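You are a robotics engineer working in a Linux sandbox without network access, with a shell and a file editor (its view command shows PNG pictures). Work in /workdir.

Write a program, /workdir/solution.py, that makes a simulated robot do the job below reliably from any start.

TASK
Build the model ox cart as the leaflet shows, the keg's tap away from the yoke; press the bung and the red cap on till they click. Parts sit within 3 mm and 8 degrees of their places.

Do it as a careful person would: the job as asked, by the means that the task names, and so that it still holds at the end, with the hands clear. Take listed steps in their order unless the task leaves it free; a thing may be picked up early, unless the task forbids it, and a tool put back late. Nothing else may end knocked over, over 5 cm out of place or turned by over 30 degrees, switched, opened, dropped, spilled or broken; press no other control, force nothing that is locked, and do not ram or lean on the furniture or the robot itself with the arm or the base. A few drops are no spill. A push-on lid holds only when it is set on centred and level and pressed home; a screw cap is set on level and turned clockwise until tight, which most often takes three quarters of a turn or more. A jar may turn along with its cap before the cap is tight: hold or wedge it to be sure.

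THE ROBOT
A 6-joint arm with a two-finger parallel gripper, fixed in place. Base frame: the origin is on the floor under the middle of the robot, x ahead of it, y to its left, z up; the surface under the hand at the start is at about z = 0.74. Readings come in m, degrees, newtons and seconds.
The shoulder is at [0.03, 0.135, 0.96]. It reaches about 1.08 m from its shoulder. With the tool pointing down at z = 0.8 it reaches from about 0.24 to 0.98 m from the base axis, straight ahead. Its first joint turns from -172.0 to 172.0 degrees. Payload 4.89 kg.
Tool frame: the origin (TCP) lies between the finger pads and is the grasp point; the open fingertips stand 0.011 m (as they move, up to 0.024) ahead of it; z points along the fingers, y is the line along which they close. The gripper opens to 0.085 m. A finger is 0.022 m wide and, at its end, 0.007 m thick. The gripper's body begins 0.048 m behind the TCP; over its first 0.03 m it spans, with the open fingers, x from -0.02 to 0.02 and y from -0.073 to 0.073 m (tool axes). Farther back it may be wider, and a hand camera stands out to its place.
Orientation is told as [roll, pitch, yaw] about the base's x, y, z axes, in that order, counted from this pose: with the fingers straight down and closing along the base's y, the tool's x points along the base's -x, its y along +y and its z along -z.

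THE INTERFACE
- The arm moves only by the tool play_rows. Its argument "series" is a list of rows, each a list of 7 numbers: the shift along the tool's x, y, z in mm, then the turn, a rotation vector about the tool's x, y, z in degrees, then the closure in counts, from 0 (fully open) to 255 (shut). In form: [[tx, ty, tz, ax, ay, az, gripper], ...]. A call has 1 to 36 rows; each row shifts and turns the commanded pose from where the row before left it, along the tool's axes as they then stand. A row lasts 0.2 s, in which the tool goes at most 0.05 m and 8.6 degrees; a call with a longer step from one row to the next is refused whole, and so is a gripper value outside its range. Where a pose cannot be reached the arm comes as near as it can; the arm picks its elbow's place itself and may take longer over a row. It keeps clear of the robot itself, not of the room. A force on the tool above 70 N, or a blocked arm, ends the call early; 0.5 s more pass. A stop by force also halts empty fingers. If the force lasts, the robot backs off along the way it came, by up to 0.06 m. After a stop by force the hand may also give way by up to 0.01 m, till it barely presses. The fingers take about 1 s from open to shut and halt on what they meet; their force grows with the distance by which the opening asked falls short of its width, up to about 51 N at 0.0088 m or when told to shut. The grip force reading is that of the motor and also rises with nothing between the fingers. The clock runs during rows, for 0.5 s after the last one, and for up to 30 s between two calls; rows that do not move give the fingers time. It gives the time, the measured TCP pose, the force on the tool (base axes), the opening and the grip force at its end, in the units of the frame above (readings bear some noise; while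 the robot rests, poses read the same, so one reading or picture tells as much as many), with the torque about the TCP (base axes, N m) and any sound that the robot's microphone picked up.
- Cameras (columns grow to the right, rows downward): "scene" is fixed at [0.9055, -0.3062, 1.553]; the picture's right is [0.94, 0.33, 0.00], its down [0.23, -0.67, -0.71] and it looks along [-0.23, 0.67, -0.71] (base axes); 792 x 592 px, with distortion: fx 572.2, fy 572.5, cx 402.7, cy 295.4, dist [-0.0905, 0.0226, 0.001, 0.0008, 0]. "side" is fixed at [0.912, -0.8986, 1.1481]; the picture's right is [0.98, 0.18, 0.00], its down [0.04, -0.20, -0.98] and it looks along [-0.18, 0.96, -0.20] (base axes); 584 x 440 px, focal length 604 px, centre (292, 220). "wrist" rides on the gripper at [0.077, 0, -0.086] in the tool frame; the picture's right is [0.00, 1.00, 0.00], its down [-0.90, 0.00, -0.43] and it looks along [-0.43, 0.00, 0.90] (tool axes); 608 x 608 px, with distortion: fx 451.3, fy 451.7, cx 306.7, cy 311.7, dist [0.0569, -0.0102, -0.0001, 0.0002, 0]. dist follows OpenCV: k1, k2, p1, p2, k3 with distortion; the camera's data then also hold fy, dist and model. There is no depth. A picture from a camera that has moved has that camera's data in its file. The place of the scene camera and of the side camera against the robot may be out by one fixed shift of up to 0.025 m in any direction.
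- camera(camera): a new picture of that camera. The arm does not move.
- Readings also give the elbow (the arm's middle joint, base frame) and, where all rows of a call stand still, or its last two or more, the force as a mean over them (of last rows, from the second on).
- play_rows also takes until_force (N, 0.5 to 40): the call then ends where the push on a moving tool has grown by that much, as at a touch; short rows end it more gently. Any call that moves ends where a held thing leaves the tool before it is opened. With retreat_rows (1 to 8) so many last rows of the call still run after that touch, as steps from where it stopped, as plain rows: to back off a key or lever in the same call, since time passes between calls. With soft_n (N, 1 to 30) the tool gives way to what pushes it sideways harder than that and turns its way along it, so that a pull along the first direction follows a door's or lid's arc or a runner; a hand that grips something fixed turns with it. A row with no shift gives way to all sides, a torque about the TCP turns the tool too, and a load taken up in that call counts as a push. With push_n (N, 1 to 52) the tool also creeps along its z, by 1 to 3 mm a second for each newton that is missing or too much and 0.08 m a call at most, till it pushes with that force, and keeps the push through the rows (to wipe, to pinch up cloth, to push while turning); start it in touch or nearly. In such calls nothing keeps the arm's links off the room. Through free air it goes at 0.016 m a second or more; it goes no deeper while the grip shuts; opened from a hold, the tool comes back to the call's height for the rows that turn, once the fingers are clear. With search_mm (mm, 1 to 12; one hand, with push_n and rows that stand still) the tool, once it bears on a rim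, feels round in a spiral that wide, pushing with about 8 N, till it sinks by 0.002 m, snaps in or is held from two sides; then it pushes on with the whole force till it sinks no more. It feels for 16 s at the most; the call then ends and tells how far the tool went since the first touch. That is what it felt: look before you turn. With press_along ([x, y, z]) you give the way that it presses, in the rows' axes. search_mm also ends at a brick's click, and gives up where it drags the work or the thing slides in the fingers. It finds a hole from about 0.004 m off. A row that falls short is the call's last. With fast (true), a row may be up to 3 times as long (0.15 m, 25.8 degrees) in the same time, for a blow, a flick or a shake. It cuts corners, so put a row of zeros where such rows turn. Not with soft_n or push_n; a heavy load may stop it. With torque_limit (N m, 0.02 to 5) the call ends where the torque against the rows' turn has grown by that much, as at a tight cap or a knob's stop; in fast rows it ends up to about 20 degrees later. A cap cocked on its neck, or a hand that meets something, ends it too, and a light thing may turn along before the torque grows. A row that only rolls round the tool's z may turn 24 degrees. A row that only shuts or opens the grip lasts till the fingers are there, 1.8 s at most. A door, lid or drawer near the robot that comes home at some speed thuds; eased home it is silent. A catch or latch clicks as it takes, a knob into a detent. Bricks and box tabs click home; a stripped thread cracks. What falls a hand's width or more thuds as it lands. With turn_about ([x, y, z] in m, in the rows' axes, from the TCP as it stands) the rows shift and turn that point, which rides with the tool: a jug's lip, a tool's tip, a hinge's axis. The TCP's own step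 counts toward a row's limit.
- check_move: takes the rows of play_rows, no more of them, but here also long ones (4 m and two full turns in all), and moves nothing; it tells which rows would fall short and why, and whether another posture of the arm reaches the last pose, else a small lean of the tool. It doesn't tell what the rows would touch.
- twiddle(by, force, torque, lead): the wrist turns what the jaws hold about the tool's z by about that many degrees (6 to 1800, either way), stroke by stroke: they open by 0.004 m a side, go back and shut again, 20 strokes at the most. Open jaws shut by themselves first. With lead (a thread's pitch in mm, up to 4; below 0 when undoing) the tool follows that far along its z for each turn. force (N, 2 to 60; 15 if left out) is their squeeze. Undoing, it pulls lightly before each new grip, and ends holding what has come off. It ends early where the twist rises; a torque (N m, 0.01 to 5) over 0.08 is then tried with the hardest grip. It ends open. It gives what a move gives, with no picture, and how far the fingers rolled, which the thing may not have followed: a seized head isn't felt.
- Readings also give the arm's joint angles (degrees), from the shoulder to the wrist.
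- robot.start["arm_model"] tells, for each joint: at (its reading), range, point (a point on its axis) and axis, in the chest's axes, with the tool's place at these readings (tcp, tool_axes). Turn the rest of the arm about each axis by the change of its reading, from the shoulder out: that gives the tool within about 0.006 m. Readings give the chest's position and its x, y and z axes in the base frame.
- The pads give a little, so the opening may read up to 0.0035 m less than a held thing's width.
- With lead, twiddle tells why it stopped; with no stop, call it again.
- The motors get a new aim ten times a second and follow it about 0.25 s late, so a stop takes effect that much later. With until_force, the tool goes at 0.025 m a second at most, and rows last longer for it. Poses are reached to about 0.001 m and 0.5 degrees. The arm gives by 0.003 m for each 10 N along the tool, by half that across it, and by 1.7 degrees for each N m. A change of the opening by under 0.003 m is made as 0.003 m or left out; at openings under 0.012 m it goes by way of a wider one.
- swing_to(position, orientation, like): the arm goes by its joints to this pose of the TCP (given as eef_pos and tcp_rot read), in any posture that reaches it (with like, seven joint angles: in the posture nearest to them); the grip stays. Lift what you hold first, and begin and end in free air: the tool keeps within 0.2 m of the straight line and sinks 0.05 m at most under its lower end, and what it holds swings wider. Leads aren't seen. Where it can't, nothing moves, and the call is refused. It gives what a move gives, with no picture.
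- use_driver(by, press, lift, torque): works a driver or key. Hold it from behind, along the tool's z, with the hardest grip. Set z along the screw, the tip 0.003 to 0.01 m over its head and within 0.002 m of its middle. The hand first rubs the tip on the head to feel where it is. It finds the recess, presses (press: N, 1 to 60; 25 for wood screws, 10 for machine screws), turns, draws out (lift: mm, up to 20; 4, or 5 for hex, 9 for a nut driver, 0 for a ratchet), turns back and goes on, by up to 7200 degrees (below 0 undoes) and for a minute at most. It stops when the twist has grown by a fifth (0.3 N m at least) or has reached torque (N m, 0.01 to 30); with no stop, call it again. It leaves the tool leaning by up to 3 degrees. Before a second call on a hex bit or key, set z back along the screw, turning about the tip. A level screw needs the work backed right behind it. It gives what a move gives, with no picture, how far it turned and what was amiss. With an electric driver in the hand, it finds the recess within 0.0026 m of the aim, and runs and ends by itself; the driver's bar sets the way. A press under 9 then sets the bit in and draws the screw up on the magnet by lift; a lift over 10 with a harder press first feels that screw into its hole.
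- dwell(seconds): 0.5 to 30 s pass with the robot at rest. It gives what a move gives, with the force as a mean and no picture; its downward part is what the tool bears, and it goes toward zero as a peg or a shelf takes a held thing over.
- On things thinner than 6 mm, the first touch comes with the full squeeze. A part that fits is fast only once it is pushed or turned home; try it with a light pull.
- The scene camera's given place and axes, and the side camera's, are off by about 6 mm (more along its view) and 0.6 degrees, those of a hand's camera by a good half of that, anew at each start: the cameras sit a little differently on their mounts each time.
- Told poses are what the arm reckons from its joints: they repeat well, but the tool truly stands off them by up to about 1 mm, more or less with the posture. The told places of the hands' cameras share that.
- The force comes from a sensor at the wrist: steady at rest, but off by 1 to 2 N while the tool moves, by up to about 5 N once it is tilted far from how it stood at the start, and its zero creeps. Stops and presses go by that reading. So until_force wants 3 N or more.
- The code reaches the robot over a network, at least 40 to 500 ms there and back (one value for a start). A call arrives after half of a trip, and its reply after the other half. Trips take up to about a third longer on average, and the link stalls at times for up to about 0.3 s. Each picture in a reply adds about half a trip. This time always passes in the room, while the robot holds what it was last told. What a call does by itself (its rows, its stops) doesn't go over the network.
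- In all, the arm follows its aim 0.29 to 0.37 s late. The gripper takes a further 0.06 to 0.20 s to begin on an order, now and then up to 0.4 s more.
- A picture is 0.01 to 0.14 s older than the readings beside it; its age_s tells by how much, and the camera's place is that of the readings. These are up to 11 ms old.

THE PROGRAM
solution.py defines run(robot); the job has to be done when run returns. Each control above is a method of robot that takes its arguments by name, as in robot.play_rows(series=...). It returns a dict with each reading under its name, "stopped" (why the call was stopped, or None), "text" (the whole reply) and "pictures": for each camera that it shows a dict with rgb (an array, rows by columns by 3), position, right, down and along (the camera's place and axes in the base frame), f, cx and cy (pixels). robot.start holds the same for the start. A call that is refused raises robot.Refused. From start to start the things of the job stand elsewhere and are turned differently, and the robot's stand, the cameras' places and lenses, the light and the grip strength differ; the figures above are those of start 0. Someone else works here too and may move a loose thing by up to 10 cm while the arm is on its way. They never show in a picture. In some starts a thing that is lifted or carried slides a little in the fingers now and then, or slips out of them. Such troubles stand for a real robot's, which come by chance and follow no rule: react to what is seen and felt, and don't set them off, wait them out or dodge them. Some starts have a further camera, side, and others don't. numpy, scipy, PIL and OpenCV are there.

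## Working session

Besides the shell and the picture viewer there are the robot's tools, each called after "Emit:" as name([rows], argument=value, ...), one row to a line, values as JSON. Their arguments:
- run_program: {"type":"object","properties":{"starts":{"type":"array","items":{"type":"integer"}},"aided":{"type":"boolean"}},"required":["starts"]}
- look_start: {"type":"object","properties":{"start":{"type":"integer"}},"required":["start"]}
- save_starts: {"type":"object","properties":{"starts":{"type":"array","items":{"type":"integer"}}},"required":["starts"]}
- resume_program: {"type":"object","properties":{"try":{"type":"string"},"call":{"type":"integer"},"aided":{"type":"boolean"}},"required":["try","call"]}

Start 0 reads:
t: 0.0
eef_pos: [0.49, 0.2342, 1.0073]
tcp_rot: [0.0, 0.0, 0.0]
contact_force: [0.0, 0.0, 0.0]
wrist_torque: [0.0, 0.0, 0.0]
gripper_width: 0.0851
grip_force: 0.0
joint angles: [12.7, 0.4, 0.0, 109.8, 110.2, 90.0, 12.6]
elbow: [0.0621, 0.008, 1.3849]
chest position: [0.0, 0.0, 0.9602]
chest axes: [[1.0, 0.0, 0.0], [0.0, 1.0, 0.0], [0.0, 0.0, 1.0]]
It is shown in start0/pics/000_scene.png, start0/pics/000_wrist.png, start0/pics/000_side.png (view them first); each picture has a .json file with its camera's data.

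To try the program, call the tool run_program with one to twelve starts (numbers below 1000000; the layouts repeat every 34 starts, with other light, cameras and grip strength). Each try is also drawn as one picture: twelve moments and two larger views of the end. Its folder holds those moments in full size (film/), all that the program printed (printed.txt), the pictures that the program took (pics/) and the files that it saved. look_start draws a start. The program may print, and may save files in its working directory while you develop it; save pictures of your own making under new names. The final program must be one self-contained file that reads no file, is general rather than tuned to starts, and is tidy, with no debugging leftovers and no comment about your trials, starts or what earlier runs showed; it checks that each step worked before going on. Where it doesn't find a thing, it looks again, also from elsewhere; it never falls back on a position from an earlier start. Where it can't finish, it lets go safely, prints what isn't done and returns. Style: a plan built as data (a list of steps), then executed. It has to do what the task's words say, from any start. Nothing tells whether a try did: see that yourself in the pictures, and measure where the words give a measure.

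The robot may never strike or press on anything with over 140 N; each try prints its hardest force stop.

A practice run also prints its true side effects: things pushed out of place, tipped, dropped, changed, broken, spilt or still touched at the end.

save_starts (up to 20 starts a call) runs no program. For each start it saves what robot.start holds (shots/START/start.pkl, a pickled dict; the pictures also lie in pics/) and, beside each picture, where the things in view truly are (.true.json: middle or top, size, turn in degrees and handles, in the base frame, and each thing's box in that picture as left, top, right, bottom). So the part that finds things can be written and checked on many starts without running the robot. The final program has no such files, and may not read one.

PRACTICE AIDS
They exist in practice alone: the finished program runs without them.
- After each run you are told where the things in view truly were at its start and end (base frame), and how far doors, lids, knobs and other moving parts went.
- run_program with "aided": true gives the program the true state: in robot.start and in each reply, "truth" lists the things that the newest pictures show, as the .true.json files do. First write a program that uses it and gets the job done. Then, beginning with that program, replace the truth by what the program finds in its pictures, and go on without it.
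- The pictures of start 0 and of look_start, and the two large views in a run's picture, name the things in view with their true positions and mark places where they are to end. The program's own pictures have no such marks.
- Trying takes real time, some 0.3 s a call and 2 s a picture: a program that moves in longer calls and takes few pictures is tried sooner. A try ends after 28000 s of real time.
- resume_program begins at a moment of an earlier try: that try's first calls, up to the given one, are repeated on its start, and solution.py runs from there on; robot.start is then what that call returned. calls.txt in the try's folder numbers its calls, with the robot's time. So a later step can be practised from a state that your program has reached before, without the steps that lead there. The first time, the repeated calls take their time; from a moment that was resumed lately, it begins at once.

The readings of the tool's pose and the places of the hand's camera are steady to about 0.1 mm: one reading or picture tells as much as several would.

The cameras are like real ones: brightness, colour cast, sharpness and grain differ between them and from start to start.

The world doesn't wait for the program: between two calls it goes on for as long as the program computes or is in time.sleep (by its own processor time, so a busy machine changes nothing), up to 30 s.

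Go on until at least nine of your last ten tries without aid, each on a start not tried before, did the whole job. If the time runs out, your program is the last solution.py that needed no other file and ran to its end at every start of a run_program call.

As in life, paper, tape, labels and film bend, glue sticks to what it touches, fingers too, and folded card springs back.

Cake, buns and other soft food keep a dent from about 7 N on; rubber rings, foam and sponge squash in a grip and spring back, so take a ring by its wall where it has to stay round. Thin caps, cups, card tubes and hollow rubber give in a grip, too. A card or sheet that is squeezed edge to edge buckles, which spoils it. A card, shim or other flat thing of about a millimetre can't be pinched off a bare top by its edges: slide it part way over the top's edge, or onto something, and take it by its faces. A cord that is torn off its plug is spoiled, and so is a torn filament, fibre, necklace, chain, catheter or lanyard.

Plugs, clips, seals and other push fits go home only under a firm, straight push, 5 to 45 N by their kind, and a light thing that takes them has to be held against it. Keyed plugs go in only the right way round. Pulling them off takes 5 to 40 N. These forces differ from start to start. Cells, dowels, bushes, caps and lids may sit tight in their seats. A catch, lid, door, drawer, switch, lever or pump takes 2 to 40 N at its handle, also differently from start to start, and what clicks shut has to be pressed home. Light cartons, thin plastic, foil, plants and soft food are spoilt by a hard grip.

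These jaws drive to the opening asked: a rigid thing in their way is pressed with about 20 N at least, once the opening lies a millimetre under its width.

```bash
cd /workdir; ls -laR . | head -50; cat start0/pics/*.json; nproc; free -g; python3 -c "import cv2, scipy, numpy; print(cv2.__version__, scipy.__version__, numpy.__version__)"; pip list 2>/dev/null
```

```text
.:
total 16
drwxr-xr-x  4 agent agent 4096 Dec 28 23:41 .
drwxr-xr-x 22 root  root  4096 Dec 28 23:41 ..
drwxr-xr-x  2 agent agent 4096 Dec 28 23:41 pics
drwxr-xr-x  3 agent agent 4096 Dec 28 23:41 start0

./pics:
total 8
drwxr-xr-x 2 agent agent 4096 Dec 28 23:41 .
drwxr-xr-x 4 agent agent 4096 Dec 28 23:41 ..

./start0:
total 12
drwxr-xr-x 3 agent agent 4096 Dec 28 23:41 .
drwxr-xr-x 4 agent agent 4096 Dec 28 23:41 ..
drwxr-xr-x 2 agent agent 4096 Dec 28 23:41 pics

./start0/pics:
total 1608
drwxr-xr-x 2 agent agent   4096 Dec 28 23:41 .
drwxr-xr-x 3 agent agent   4096 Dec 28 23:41 ..
-rw-r--r-- 1 agent agent    273 Jan  1  1970 000_scene.json
-rw-r--r-- 1 agent agent 728532 Jan  1  1970 000_scene.png
-rw-r--r-- 1 agent agent    197 Jan  1  1970 000_side.json
-rw-r--r-- 1 agent agent 424014 Jan  1  1970 000_side.png
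-rw-r--r-- 1 agent agent    273 Jan  1  1970 000_wrist.json
-rw-r--r-- 1 agent agent 469399 Jan  1  1970 000_wrist.png
{"position": [0.9055, -0.3062, 1.553], "right": [0.9447, 0.328, 0.0], "down": [0.2314, -0.6665, -0.7087], "along": [-0.2324, 0.6695, -0.7055], "f": 572.2, "cx": 402.7, "cy": 295.4, "fy": 572.5, "dist": [-0.0905, 0.0226, 0.001, 0.0008, 0], "model": "radial", "age_s": 0.038}{"position": [0.912, -0.8986, 1.1481], "right": [0.9836, 0.1806, 0.0], "down": [0.0369, -0.2012, -0.9788], "along": [-0.1767, 0.9628, -0.2046], "f": 604.4, "cx": 292.0, "cy": 220.0, "age_s": 0.036}{"position": [0.4136, 0.2347, 1.093], "right": [-0.0007, 1.0, 0.0002], "down": [0.9022, 0.0006, 0.4313], "along": [0.4313, 0.0004, -0.9022], "f": 451.3, "cx": 306.7, "cy": 311.7, "fy": 451.7, "dist": [0.0569, -0.0102, -0.0001, 0.0002, 0], "model": "radial", "age_s": 0.047}2
               total        used        free      shared  buff/cache   available
Mem:               3           0           3           0           0           3
Swap:              0           0           0
4.12.0 1.16.1 2.3.5
```

View /workdir/start0/pics/000_scene.png

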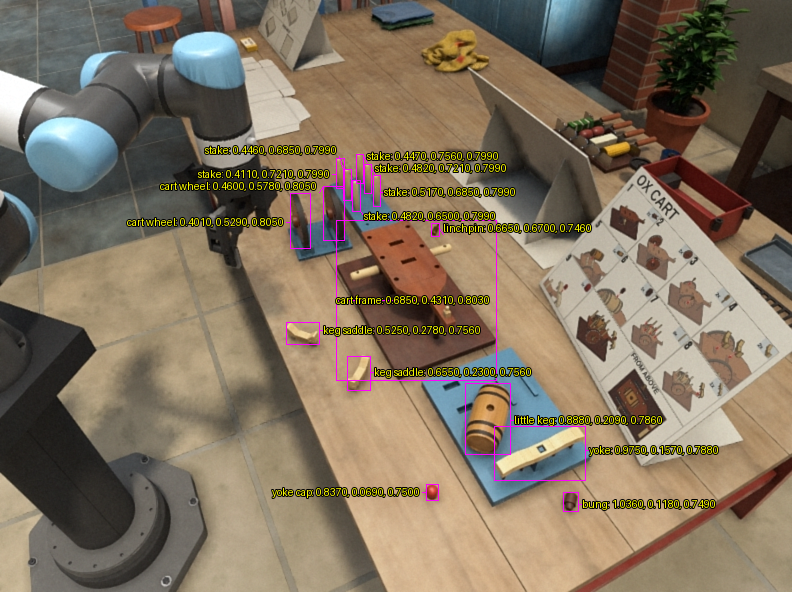

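View /workdir/start0/pics/000_wrist.png

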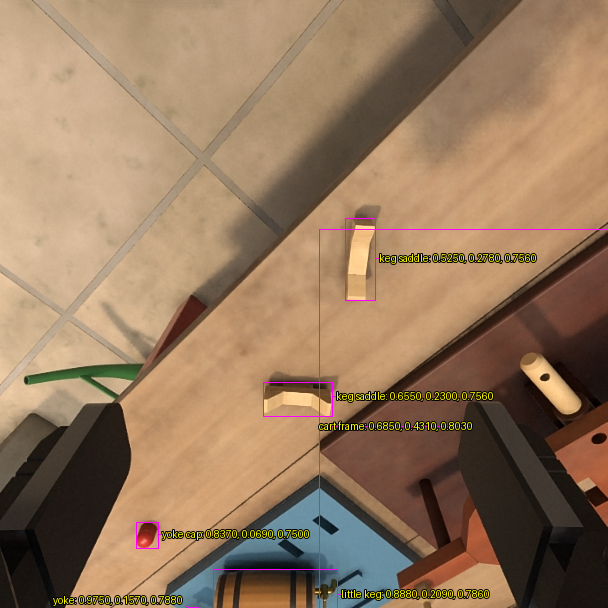

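View /workdir/start0/pics/000_side.png

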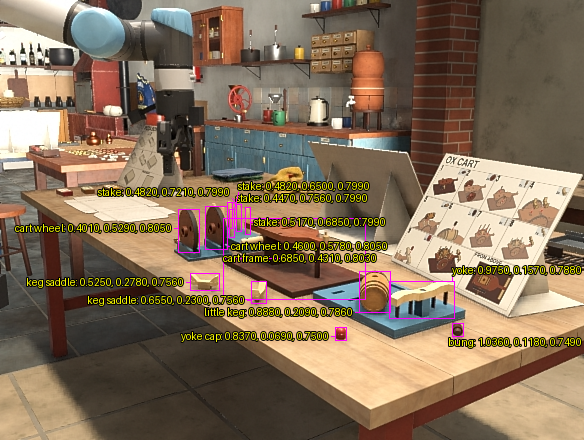

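Emit:
save_starts(starts=[0,1,2,3,4,5,6,7,8,9,10,11,12,13,14,15,16,17,18,19])

```text
shots/0: start.pkl, pics/000_scene.true.json, pics/000_wrist.true.json, pics/000_side.true.json
shots/1: start.pkl, pics/000_scene.true.json, pics/000_wrist.true.json, pics/000_side.true.json
shots/2: start.pkl, pics/000_scene.true.json, pics/000_wrist.true.json, pics/000_side.true.json
shots/3: start.pkl, pics/000_scene.true.json, pics/000_wrist.true.json, pics/000_side.true.json
shots/4: start.pkl, pics/000_scene.true.json, pics/000_wrist.true.json, pics/000_side.true.json
shots/5: start.pkl, pics/000_scene.true.json, pics/000_wrist.true.json, pics/000_side.true.json
shots/6: start.pkl, pics/000_scene.true.json, pics/000_wrist.true.json, pics/000_side.true.json
shots/7: start.pkl, pics/000_scene.true.json, pics/000_wrist.true.json, pics/000_side.true.json
shots/8: start.pkl, pics/000_scene.true.json, pics/000_wrist.true.json, pics/000_side.true.json
shots/9: start.pkl, pics/000_scene.true.json, pics/000_wrist.true.json, pics/000_side.true.json
shots/10: start.pkl, pics/000_scene.true.json, pics/000_wrist.true.json, pics/000_side.true.json
shots/11: start.pkl, pics/000_scene.true.json, pics/000_wrist.true.json, pics/000_side.true.json
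shots/12: start.pkl, pics/000_scene.true.json, pics/000_wrist.true.json, pics/000_side.true.json
shots/13: start.pkl, pics/000_scene.true.json, pics/000_wrist.true.json, pics/000_side.true.json
shots/14: start.pkl, pics/000_scene.true.json, pics/000_wrist.true.json, pics/000_side.true.json
shots/15: start.pkl, pics/000_scene.true.json, pics/000_wrist.true.json, pics/000_side.true.json
shots/16: start.pkl, pics/000_scene.true.json, pics/000_wrist.true.json, pics/000_side.true.json
shots/17: start.pkl, pics/000_scene.true.json, pics/000_wrist.true.json, pics/000_side.true.json
shots/18: start.pkl, pics/000_scene.true.json, pics/000_wrist.true.json, pics/000_side.true.json
shots/19: start.pkl, pics/000_scene.true.json, pics/000_wrist.true.json, pics/000_side.true.json
```

Emit:
look_start(start=1)

```text
t: 0.0
eef_pos: [0.5519, 0.0965, 1.073]
tcp_rot: [0.0, 0.0, 0.0]
contact_force: [0.0, 0.0, 0.0]
wrist_torque: [0.0, 0.0, 0.0]
gripper_width: 0.0852
grip_force: 0.0
joint angles: [-4.4, -0.4, 0.0, 100.7, 100.3, 90.0, -4.4]
elbow: [0.058, 0.0068, 1.385]
chest position: [0.0001, -0.0, 0.96]
chest axes: [[1.0, 0.0004, 0.0], [-0.0004, 1.0, 0.0], [0.0, 0.0, 1.0]]
pictures: runs/002_start1/pics/000_scene.png, runs/002_start1/pics/000_wrist.png, runs/002_start1/pics/000_side.png
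```

Emit:
save_starts(starts=[20,21,22,23,24,25,26,27,28,29,30,31,32,33,34,35,36,37,38,39])

```text
shots/20: start.pkl, pics/000_scene.true.json, pics/000_wrist.true.json, pics/000_side.true.json
shots/21: start.pkl, pics/000_scene.true.json, pics/000_wrist.true.json, pics/000_side.true.json
shots/22: start.pkl, pics/000_scene.true.json, pics/000_wrist.true.json, pics/000_side.true.json
shots/23: start.pkl, pics/000_scene.true.json, pics/000_wrist.true.json, pics/000_side.true.json
shots/24: start.pkl, pics/000_scene.true.json, pics/000_wrist.true.json, pics/000_side.true.json
shots/25: start.pkl, pics/000_scene.true.json, pics/000_wrist.true.json, pics/000_side.true.json
shots/26: start.pkl, pics/000_scene.true.json, pics/000_wrist.true.json, pics/000_side.true.json
shots/27: start.pkl, pics/000_scene.true.json, pics/000_wrist.true.json, pics/000_side.true.json
shots/28: start.pkl, pics/000_scene.true.json, pics/000_wrist.true.json, pics/000_side.true.json
shots/29: start.pkl, pics/000_scene.true.json, pics/000_wrist.true.json, pics/000_side.true.json
shots/30: start.pkl, pics/000_scene.true.json, pics/000_wrist.true.json, pics/000_side.true.json
shots/31: start.pkl, pics/000_scene.true.json, pics/000_wrist.true.json, pics/000_side.true.json
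shots/32: start.pkl, pics/000_scene.true.json, pics/000_wrist.true.json, pics/000_side.true.json
shots/33: start.pkl, pics/000_scene.true.json, pics/000_wrist.true.json, pics/000_side.true.json
shots/34: start.pkl, pics/000_scene.true.json, pics/000_wrist.true.json, pics/000_side.true.json
shots/35: start.pkl, pics/000_scene.true.json, pics/000_wrist.true.json, pics/000_side.true.json
shots/36: start.pkl, pics/000_scene.true.json, pics/000_wrist.true.json, pics/000_side.true.json
shots/37: start.pkl, pics/000_scene.true.json, pics/000_wrist.true.json, pics/000_side.true.json
shots/38: start.pkl, pics/000_scene.true.json, pics/000_wrist.true.json, pics/000_side.true.json
shots/39: start.pkl, pics/000_scene.true.json, pics/000_wrist.true.json, pics/000_side.true.json
```

```bash
cd /workdir; ls -R shots/0 runs; cat shots/0/pics/000_scene.true.json; python3 -c "
import pickle
d=pickle.load(open('shots/0/start.pkl','rb'))
for k,v in d.items():
    if k=='pictures':
        for c,p in v.items(): print(c,{a:(b if a!='rgb' else b.shape) for a,b in p.items()})
    else: print(k,v)
"
```

```text
runs:
002_start1

runs/002_start1:
pics

runs/002_start1/pics:
000_scene.json
000_scene.png
000_side.json
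000_side.png
000_wrist.json
000_wrist.png

shots/0:
pics
start.pkl

shots/0/pics:
000_scene.json
000_scene.png
000_scene.true.json
000_side.json
000_side.png
000_side.true.json
000_wrist.json
000_wrist.png
000_wrist.true.json
{"time_s": 0.0, "things": [{"name": "cart frame", "centre": [0.685, 0.431, 0.803], "size": [0.31, 0.21, 0.126], "yaw": -47.0, "tilt": 0, "foot_top_z": [0.74, 0.866], "box": [336, 220, 496, 380]}, {"name": "cart wheel", "centre": [0.401, 0.529, 0.805], "size": [0.116, 0.116, 0.03], "yaw": -50.0, "tilt": 90, "foot_top_z": [0.737, 0.873], "box": [290, 193, 310, 248]}, {"name": "cart wheel", "centre": [0.46, 0.578, 0.805], "size": [0.116, 0.116, 0.03], "yaw": -50.0, "tilt": 90, "foot_top_z": [0.737, 0.873], "box": [323, 186, 344, 240]}, {"name": "linchpin", "centre": [0.665, 0.67, 0.746], "size": [0.013, 0.013, 0.042], "yaw": -2.0, "tilt": 90, "foot_top_z": [0.74, 0.753], "box": [431, 223, 439, 236]}, {"name": "stake", "centre": [0.447, 0.756, 0.799], "size": [0.013, 0.013, 0.087], "yaw": -45.0, "tilt": 0, "foot_top_z": [0.756, 0.843], "box": [356, 154, 363, 183]}, {"name": "stake", "centre": [0.482, 0.721, 0.799], "size": [0.013, 0.013, 0.087], "yaw": -45.0, "tilt": 0, "foot_top_z": [0.756, 0.843], "box": [364, 164, 371, 193]}, {"name": "stake", "centre": [0.517, 0.685, 0.799], "size": [0.013, 0.013, 0.087], "yaw": -45.0, "tilt": 0, "foot_top_z": [0.756, 0.843], "box": [373, 175, 380, 206]}, {"name": "stake", "centre": [0.411, 0.721, 0.799], "size": [0.013, 0.013, 0.087], "yaw": -45.0, "tilt": 0, "foot_top_z": [0.756, 0.843], "box": [336, 158, 344, 188]}, {"name": "stake", "centre": [0.446, 0.685, 0.799], "size": [0.013, 0.013, 0.087], "yaw": -45.0, "tilt": 0, "foot_top_z": [0.756, 0.843], "box": [343, 169, 351, 200]}, {"name": "stake", "centre": [0.482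, 0.65, 0.799], "size": [0.013, 0.013, 0.087], "yaw": -45.0, "tilt": 0, "foot_top_z": [0.756, 0.843], "box": [352, 180, 360, 211]}, {"name": "keg saddle", "centre": [0.655, 0.23, 0.756], "size": [0.014, 0.058, 0.032], "yaw": -5.0, "tilt": 0, "foot_top_z": [0.74, 0.772], "box": [347, 356, 370, 390]}, {"name": "keg saddle", "centre": [0.525, 0.278, 0.756], "size": [0.014, 0.058, 0.032], "yaw": -94.0, "tilt": 0, "foot_top_z": [0.74, 0.772], "box": [286, 322, 319, 344]}, {"name": "little keg", "centre": [0.888, 0.209, 0.786], "size": [0.124, 0.057, 0.057], "yaw": -90.0, "tilt": 0, "foot_top_z": [0.758, 0.815], "box": [465, 383, 510, 454]}, {"name": "yoke", "centre": [0.975, 0.157, 0.788], "size": [0.02, 0.144, 0.044], "yaw": -46.0, "tilt": 0, "foot_top_z": [0.766, 0.81], "box": [494, 426, 585, 480]}, {"name": "bung", "centre": [1.036, 0.118, 0.749], "size": [0.018, 0.018, 0.025], "yaw": -93.0, "tilt": 90, "foot_top_z": [0.74, 0.758], "box": [563, 492, 578, 511]}, {"name": "yoke cap", "centre": [0.837, 0.069, 0.75], "size": [0.018, 0.018, 0.02], "yaw": 47.0, "tilt": 0, "foot_top_z": [0.74, 0.76], "box": [426, 484, 438, 500]}]}stopped None
text t: 0.0
eef_pos: [0.49, 0.2342, 1.0073]
tcp_rot: [0.0, 0.0, 0.0]
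contact_force: [0.0, 0.0, 0.0]
wrist_torque: [0.0, 0.0, 0.0]
gripper_width: 0.0851
grip_force: 0.0
joint angles: [12.7, 0.4, 0.0, 109.8, 110.2, 90.0, 12.6]
elbow: [0.0621, 0.008, 1.3849]
chest position: [0.0, 0.0, 0.9602]
chest axes: [[1.0, 0.0, 0.0], [0.0, 1.0, 0.0], [0.0, 0.0, 1.0]]
t 0.0
eef_pos [0.49, 0.2342, 1.0073]
tcp_rot [0.0, 0.0, 0.0]
contact_force [0.0, 0.0, 0.0]
wrist_torque [0.0, 0.0, 0.0]
gripper_width 0.0851
grip_force 0.0
joint angles [12.7, 0.4, 0.0, 109.8, 110.2, 90.0, 12.6]
elbow [0.0621, 0.008, 1.3849]
chest position [0.0, 0.0, 0.9602]
chest axes [[1.0, 0.0, 0.0], [0.0, 1.0, 0.0], [0.0, 0.0, 1.0]]
scene {'position': array([ 0.9055, -0.3062,  1.553 ]), 'right': array([0.9447, 0.328 , 0.    ]), 'down': array([ 0.2314, -0.6665, -0.7087]), 'along': array([-0.2324,  0.6695, -0.7055]), 'f': 572.2, 'cx': 402.7, 'cy': 295.4, 'fy': 572.5, 'dist': array([-0.0905,  0.0226,  0.001 ,  0.0008,  0.    ]), 'model': 'radial', 'age_s': 0.038, 'rgb': (592, 792, 3)}
wrist {'position': array([0.4136, 0.2347, 1.093 ]), 'right': array([-7.e-04,  1.e+00,  2.e-04]), 'down': array([9.022e-01, 6.000e-04, 4.313e-01]), 'along': array([ 4.313e-01,  4.000e-04, -9.022e-01]), 'f': 451.3, 'cx': 306.7, 'cy': 311.7, 'fy': 451.7, 'dist': array([ 0.0569, -0.0102, -0.0001,  0.0002,  0.    ]), 'model': 'radial', 'age_s': 0.047, 'rgb': (608, 608, 3)}
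side {'position': array([ 0.912 , -0.8986,  1.1481]), 'right': array([0.9836, 0.1806, 0.    ]), 'down': array([ 0.0369, -0.2012, -0.9788]), 'along': array([-0.1767,  0.9628, -0.2046]), 'f': 604.4, 'cx': 292.0, 'cy': 220.0, 'age_s': 0.036, 'rgb': (440, 584, 3)}
arm_model {'at': [12.68, 0.42, 0.0, 109.81, 110.25, 90.0, 12.64], 'range': [[-170.0, 170.0], [-95.0, 112.0], [0.0, 0.0], [2.0, 164.0], [-66.0, 273.0], [-170.0, 170.0], [-175.0, 175.0]], 'point': [[0.06, 0.0, 0.0], [0.0297, 0.1346, 0.0], [0.0297, 0.1346, 0.0], [0.0615, 0.0075, 0.425], [0.4204, 0.0882, 0.2894], [0.3925, 0.2121, 0.2894], [0.4901, 0.2341, 0.1894]], 'axis': [[0.0, 0.0, 1.0], [-0.2195, 0.9756, 0.0], [0.0, 0.0, 0.0], [-0.2195, 0.9756, 0.0], [0.2195, -0.9756, 0.0], [-0.9756, -0.2195, -0.0002], [0.0002, 0.0001, -1.0]], 'slides': [False, False, False, False, False, False, False], 'tcp': [0.4901, 0.2341, 0.0474], 'tool_axes': [[-1.0, -0.0006, -0.0002], [-0.0006, 1.0, 0.0001], [0.0002, 0.0001, -1.0]]}
```

View /workdir/runs/002_start1/pics/000_scene.png

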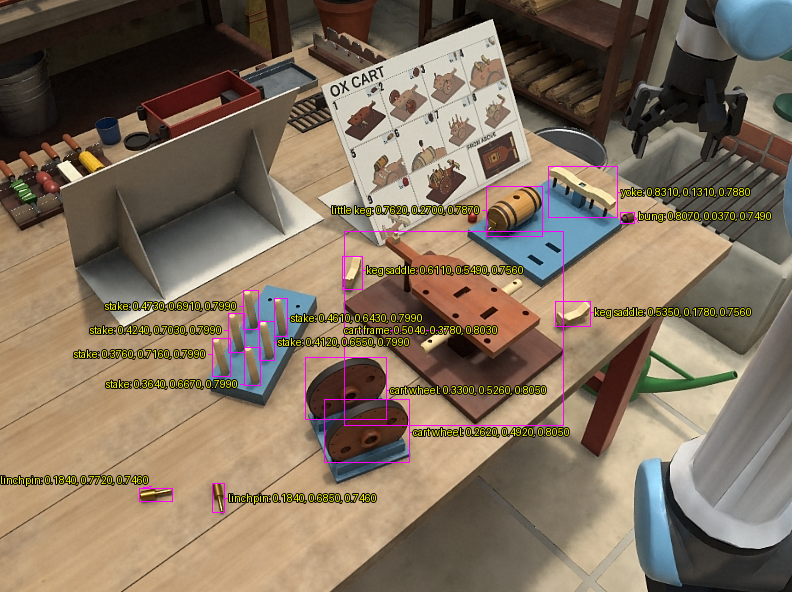

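```bash
cd /workdir; mkdir -p v; cat > sheet.py <<'E'
import sys,cv2,numpy as np
def sheet(files,out,cols=3,scale=1.0,labels=None):
    ims=[]
    for i,f in enumerate(files):
        im=cv2.imread(f) if isinstance(f,str) else f.copy()
        if scale!=1: im=cv2.resize(im,None,fx=scale,fy=scale,interpolation=cv2.INTER_AREA if scale<1 else cv2.INTER_CUBIC)
        if labels: cv2.putText(im,str(labels[i]),(5,20),0,0.6,(0,255,255),2)
        ims.append(im)
    h=max(i.shape[0] for i in ims);w=max(i.shape[1] for i in ims)
    rows=(len(ims)+cols-1)//cols
    S=np.zeros((rows*h,cols*w,3),np.uint8)
    for k,i in enumerate(ims):
        S[k//cols*h:k//cols*h+i.shape[0],k%cols*w:k%cols*w+i.shape[1]]=i
    cv2.imwrite(out,S)
E
python3 -c "
from sheet import *
sheet([f'shots/{i}/pics/000_scene.png' for i in range(0,12)],'v/a.png',4,0.62,list(range(12)))
"
python3 - <<'E'
import json,pickle,numpy as np
for s in range(40):
    d=pickle.load(open(f'shots/{s}/start.pkl','rb'))
    th={}
    for c in d['pictures']:
        for t in json.load(open(f'shots/{s}/pics/000_{c}.true.json'))['things']:
            th[(t['name'],tuple(t['centre']))]=t
    f=[t for t in th.values() if t['name']=='cart frame'][0]
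    print(s,list(d['pictures']),d['eef_pos'],d['chest position'],np.round(d['pictures']['scene']['position'],2),f['centre'],f['yaw'],f['size'],len(th), d['pictures']['wrist']['f'])
E
```

```text
0 ['scene', 'wrist', 'side'] [0.49, 0.2342, 1.0073] [0.0, 0.0, 0.9602] [ 0.91 -0.31  1.55] [0.685, 0.431, 0.803] -47.0 [0.31, 0.21, 0.126] 16 451.3
1 ['scene', 'wrist', 'side'] [0.5519, 0.0965, 1.073] [0.0001, -0.0, 0.96] [-0.26  0.42  1.6 ] [0.504, 0.378, 0.803] 44.0 [0.31, 0.21, 0.126] 16 451.3
2 ['scene', 'wrist', 'side'] [0.0753, 0.5104, 1.0571] [0.0, -0.0, 0.96] [ 0.79 -0.68  1.55] [0.516, 0.515, 0.803] -46.0 [0.31, 0.21, 0.126] 16 451.3
3 ['scene', 'wrist', 'side'] [0.0132, 0.4502, 1.018] [-0.0001, -0.0, 0.9599] [ 0.44 -0.31  1.55] [0.485, 0.555, 0.803] -134.0 [0.31, 0.21, 0.126] 16 451.3
4 ['scene', 'wrist', 'side'] [0.4639, 0.2378, 1.0196] [-0.0, 0.0, 0.9601] [ 0.86 -0.21  1.51] [0.545, 0.487, 0.803] -43.0 [0.31, 0.21, 0.126] 16 451.3
5 ['scene', 'wrist', 'side'] [0.4843, 0.4211, 1.0687] [0.0002, -0.0, 0.9601] [1.01 0.89 1.62] [0.576, 0.429, 0.803] -43.0 [0.31, 0.21, 0.126] 16 451.3
6 ['scene', 'wrist', 'side'] [0.1672, 0.5165, 1.03] [0.0001, 0.0001, 0.9601] [ 0.84 -0.17  1.56] [0.489, 0.481, 0.803] -138.0 [0.31, 0.21, 0.126] 16 451.3
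7 ['scene', 'wrist', 'side'] [0.5601, 0.0211, 1.0227] [-0.0001, -0.0001, 0.9601] [ 1.   -0.33  1.45] [0.567, 0.387, 0.803] -45.0 [0.31, 0.21, 0.126] 16 451.3
8 ['scene', 'wrist', 'side'] [0.2351, 0.5197, 1.0399] [0.0001, 0.0002, 0.96] [ 0.73 -0.37  1.56] [0.576, 0.483, 0.803] -34.0 [0.31, 0.21, 0.126] 16 451.3
9 ['scene', 'wrist', 'side'] [0.2384, 0.4402, 1.0016] [0.0001, 0.0, 0.96] [ 0.69 -0.32  1.51] [0.487, 0.462, 0.803] -47.0 [0.31, 0.21, 0.126] 16 451.3
10 ['scene', 'wrist', 'side'] [0.5258, 0.221, 1.0157] [0.0001, -0.0001, 0.9599] [-0.23  0.65  1.53] [0.453, 0.514, 0.803] -141.0 [0.31, 0.21, 0.126] 16 451.3
11 ['scene', 'wrist', 'side'] [0.4573, 0.367, 1.0323] [-0.0002, -0.0001, 0.96] [-0.37  0.57  1.93] [0.477, 0.432, 0.803] -125.0 [0.31, 0.21, 0.126] 16 451.3
12 ['scene', 'wrist', 'side'] [0.1503, 0.6084, 1.009] [0.0, 0.0001, 0.96] [ 0.76 -0.57  1.82] [0.562, 0.455, 0.803] -47.0 [0.31, 0.21, 0.126] 16 451.3
13 ['scene', 'wrist', 'side'] [0.371, 0.3966, 1.053] [-0.0, 0.0001, 0.9601] [ 0.85 -0.7   1.58] [0.441, 0.428, 0.803] -48.0 [0.31, 0.21, 0.126] 16 451.3
14 ['scene', 'wrist', 'side'] [0.1912, 0.4826, 1.0402] [-0.0001, 0.0001, 0.9599] [ 0.85 -0.22  1.62] [0.498, 0.369, 0.803] -154.0 [0.31, 0.21, 0.126] 16 451.3
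15 ['scene', 'wrist', 'side'] [0.4282, 0.2818, 1.0033] [0.0, 0.0, 0.96] [-0.28  0.61  1.45] [0.471, 0.43, 0.803] 23.0 [0.31, 0.21, 0.126] 16 451.3
16 ['scene', 'wrist', 'side'] [0.6304, 0.0549, 1.0604] [0.0001, -0.0002, 0.9601] [-0.3   0.44  1.43] [0.562, 0.384, 0.803] -36.0 [0.31, 0.21, 0.126] 16 451.3
17 ['scene', 'wrist', 'side'] [0.0597, 0.5284, 1.1014] [-0.0001, -0.0001, 0.9601] [ 0.48 -0.42  1.4 ] [0.566, 0.51, 0.803] 137.0 [0.31, 0.21, 0.126] 16 451.3
18 ['scene', 'wrist', 'side'] [0.446, 0.4528, 1.0641] [0.0, 0.0, 0.9601] [ 0.72 -0.33  1.5 ] [0.601, 0.529, 0.803] 55.0 [0.31, 0.21, 0.126] 16 451.3
19 ['scene', 'wrist', 'side'] [0.0723, 0.5081, 1.0177] [-0.0001, -0.0002, 0.9599] [ 0.58 -0.11  1.66] [0.431, 0.516, 0.803] -142.0 [0.31, 0.21, 0.126] 16 451.3
20 ['scene', 'wrist', 'side'] [0.5687, 0.0613, 1.1035] [0.0001, -0.0001, 0.96] [ 0.93 -0.3   1.45] [0.558, 0.396, 0.803] -53.0 [0.31, 0.21, 0.126] 16 451.3
21 ['scene', 'wrist', 'side'] [0.4089, 0.2583, 1.0527] [-0.0, 0.0001, 0.96] [ 0.78 -0.43  1.42] [0.663, 0.481, 0.803] -43.0 [0.31, 0.21, 0.126] 16 451.3
22 ['scene', 'wrist', 'side'] [0.3975, 0.2921, 1.0051] [0.0002, -0.0, 0.9601] [ 0.93 -0.25  1.43] [0.447, 0.435, 0.803] -46.0 [0.31, 0.21, 0.126] 16 451.3
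23 ['scene', 'wrist', 'side'] [0.4522, 0.3426, 1.0652] [-0.0002, -0.0001, 0.96] [ 1.03 -0.81  2.05] [0.633, 0.453, 0.803] -45.0 [0.31, 0.21, 0.126] 16 451.3
24 ['scene', 'wrist', 'side'] [0.618, 0.1713, 1.1012] [-0.0001, -0.0002, 0.96] [-0.27  0.58  1.85] [0.668, 0.431, 0.803] -50.0 [0.31, 0.21, 0.126] 16 451.3
25 ['scene', 'wrist', 'side'] [0.5576, 0.0606, 1.0643] [0.0001, -0.0, 0.9602] [-0.12  0.44  1.67] [0.577, 0.522, 0.803] -48.0 [0.31, 0.21, 0.126] 16 451.3
26 ['scene', 'wrist', 'side'] [0.6071, 0.0949, 1.003] [-0.0001, 0.0, 0.9599] [ 0.36 -0.39  1.41] [0.477, 0.457, 0.803] -52.0 [0.31, 0.21, 0.126] 16 451.3
27 ['scene', 'wrist', 'side'] [0.2968, 0.4657, 1.0249] [0.0001, 0.0002, 0.9599] [ 1.06 -0.57  1.65] [0.528, 0.417, 0.803] 17.0 [0.31, 0.21, 0.126] 16 451.3
28 ['scene', 'wrist', 'side'] [0.5243, 0.1979, 1.0552] [0.0, -0.0002, 0.9601] [0.   0.74 1.57] [0.488, 0.372, 0.803] -48.0 [0.31, 0.21, 0.126] 16 451.3
29 ['scene', 'wrist', 'side'] [0.5386, -0.0196, 1.0942] [-0.0001, -0.0001, 0.96] [-0.04  0.38  1.71] [0.562, 0.379, 0.803] -45.0 [0.31, 0.21, 0.126] 16 451.3
30 ['scene', 'wrist', 'side'] [0.5514, 0.1004, 1.0631] [0.0, 0.0, 0.9601] [ 1.02 -0.15  1.56] [0.504, 0.402, 0.803] 152.0 [0.31, 0.21, 0.126] 16 451.3
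31 ['scene', 'wrist', 'side'] [0.1309, 0.4228, 1.0349] [0.0, 0.0001, 0.9599] [ 0.96 -0.32  1.55] [0.65, 0.424, 0.803] -45.0 [0.31, 0.21, 0.126] 16 451.3
32 ['scene', 'wrist', 'side'] [0.5597, 0.0281, 1.0603] [-0.0, 0.0, 0.9599] [ 0.94 -0.36  1.46] [0.623, 0.546, 0.803] 43.0 [0.31, 0.21, 0.126] 16 451.3
33 ['scene', 'wrist', 'side'] [0.3419, 0.5238, 1.0185] [-0.0001, 0.0, 0.9601] [ 0.88 -0.62  1.77] [0.566, 0.463, 0.803] -41.0 [0.31, 0.21, 0.126] 16 451.3
34 ['scene', 'wrist', 'side'] [0.4471, -0.066, 1.0141] [-0.0001, 0.0, 0.9602] [ 0.75 -0.42  1.51] [0.685, 0.431, 0.803] -47.0 [0.31, 0.21, 0.126] 16 451.3
35 ['scene', 'wrist', 'side'] [0.2931, 0.5625, 1.0571] [-0.0001, -0.0001, 0.9601] [ 0.86 -0.62  1.72] [0.504, 0.378, 0.803] 44.0 [0.31, 0.21, 0.126] 16 451.3
36 ['scene', 'wrist', 'side'] [0.4839, 0.2728, 1.0998] [0.0001, -0.0001, 0.96] [-0.45  0.76  1.78] [0.516, 0.515, 0.803] -46.0 [0.31, 0.21, 0.126] 16 451.3
37 ['scene', 'wrist', 'side'] [0.5153, 0.2534, 1.1116] [-0.0, -0.0, 0.96] [-0.49  0.73  1.73] [0.485, 0.555, 0.803] -134.0 [0.31, 0.21, 0.126] 16 451.3
38 ['scene', 'wrist', 'side'] [0.189, 0.4791, 1.091] [0.0001, 0.0, 0.9601] [ 0.56 -0.24  1.58] [0.545, 0.487, 0.803] -43.0 [0.31, 0.21, 0.126] 16 451.3
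39 ['scene', 'wrist', 'side'] [0.4998, 0.3885, 1.0786] [0.0002, -0.0, 0.9597] [0.62 0.98 1.72] [0.576, 0.429, 0.803] -43.0 [0.31, 0.21, 0.126] 16 451.3
```

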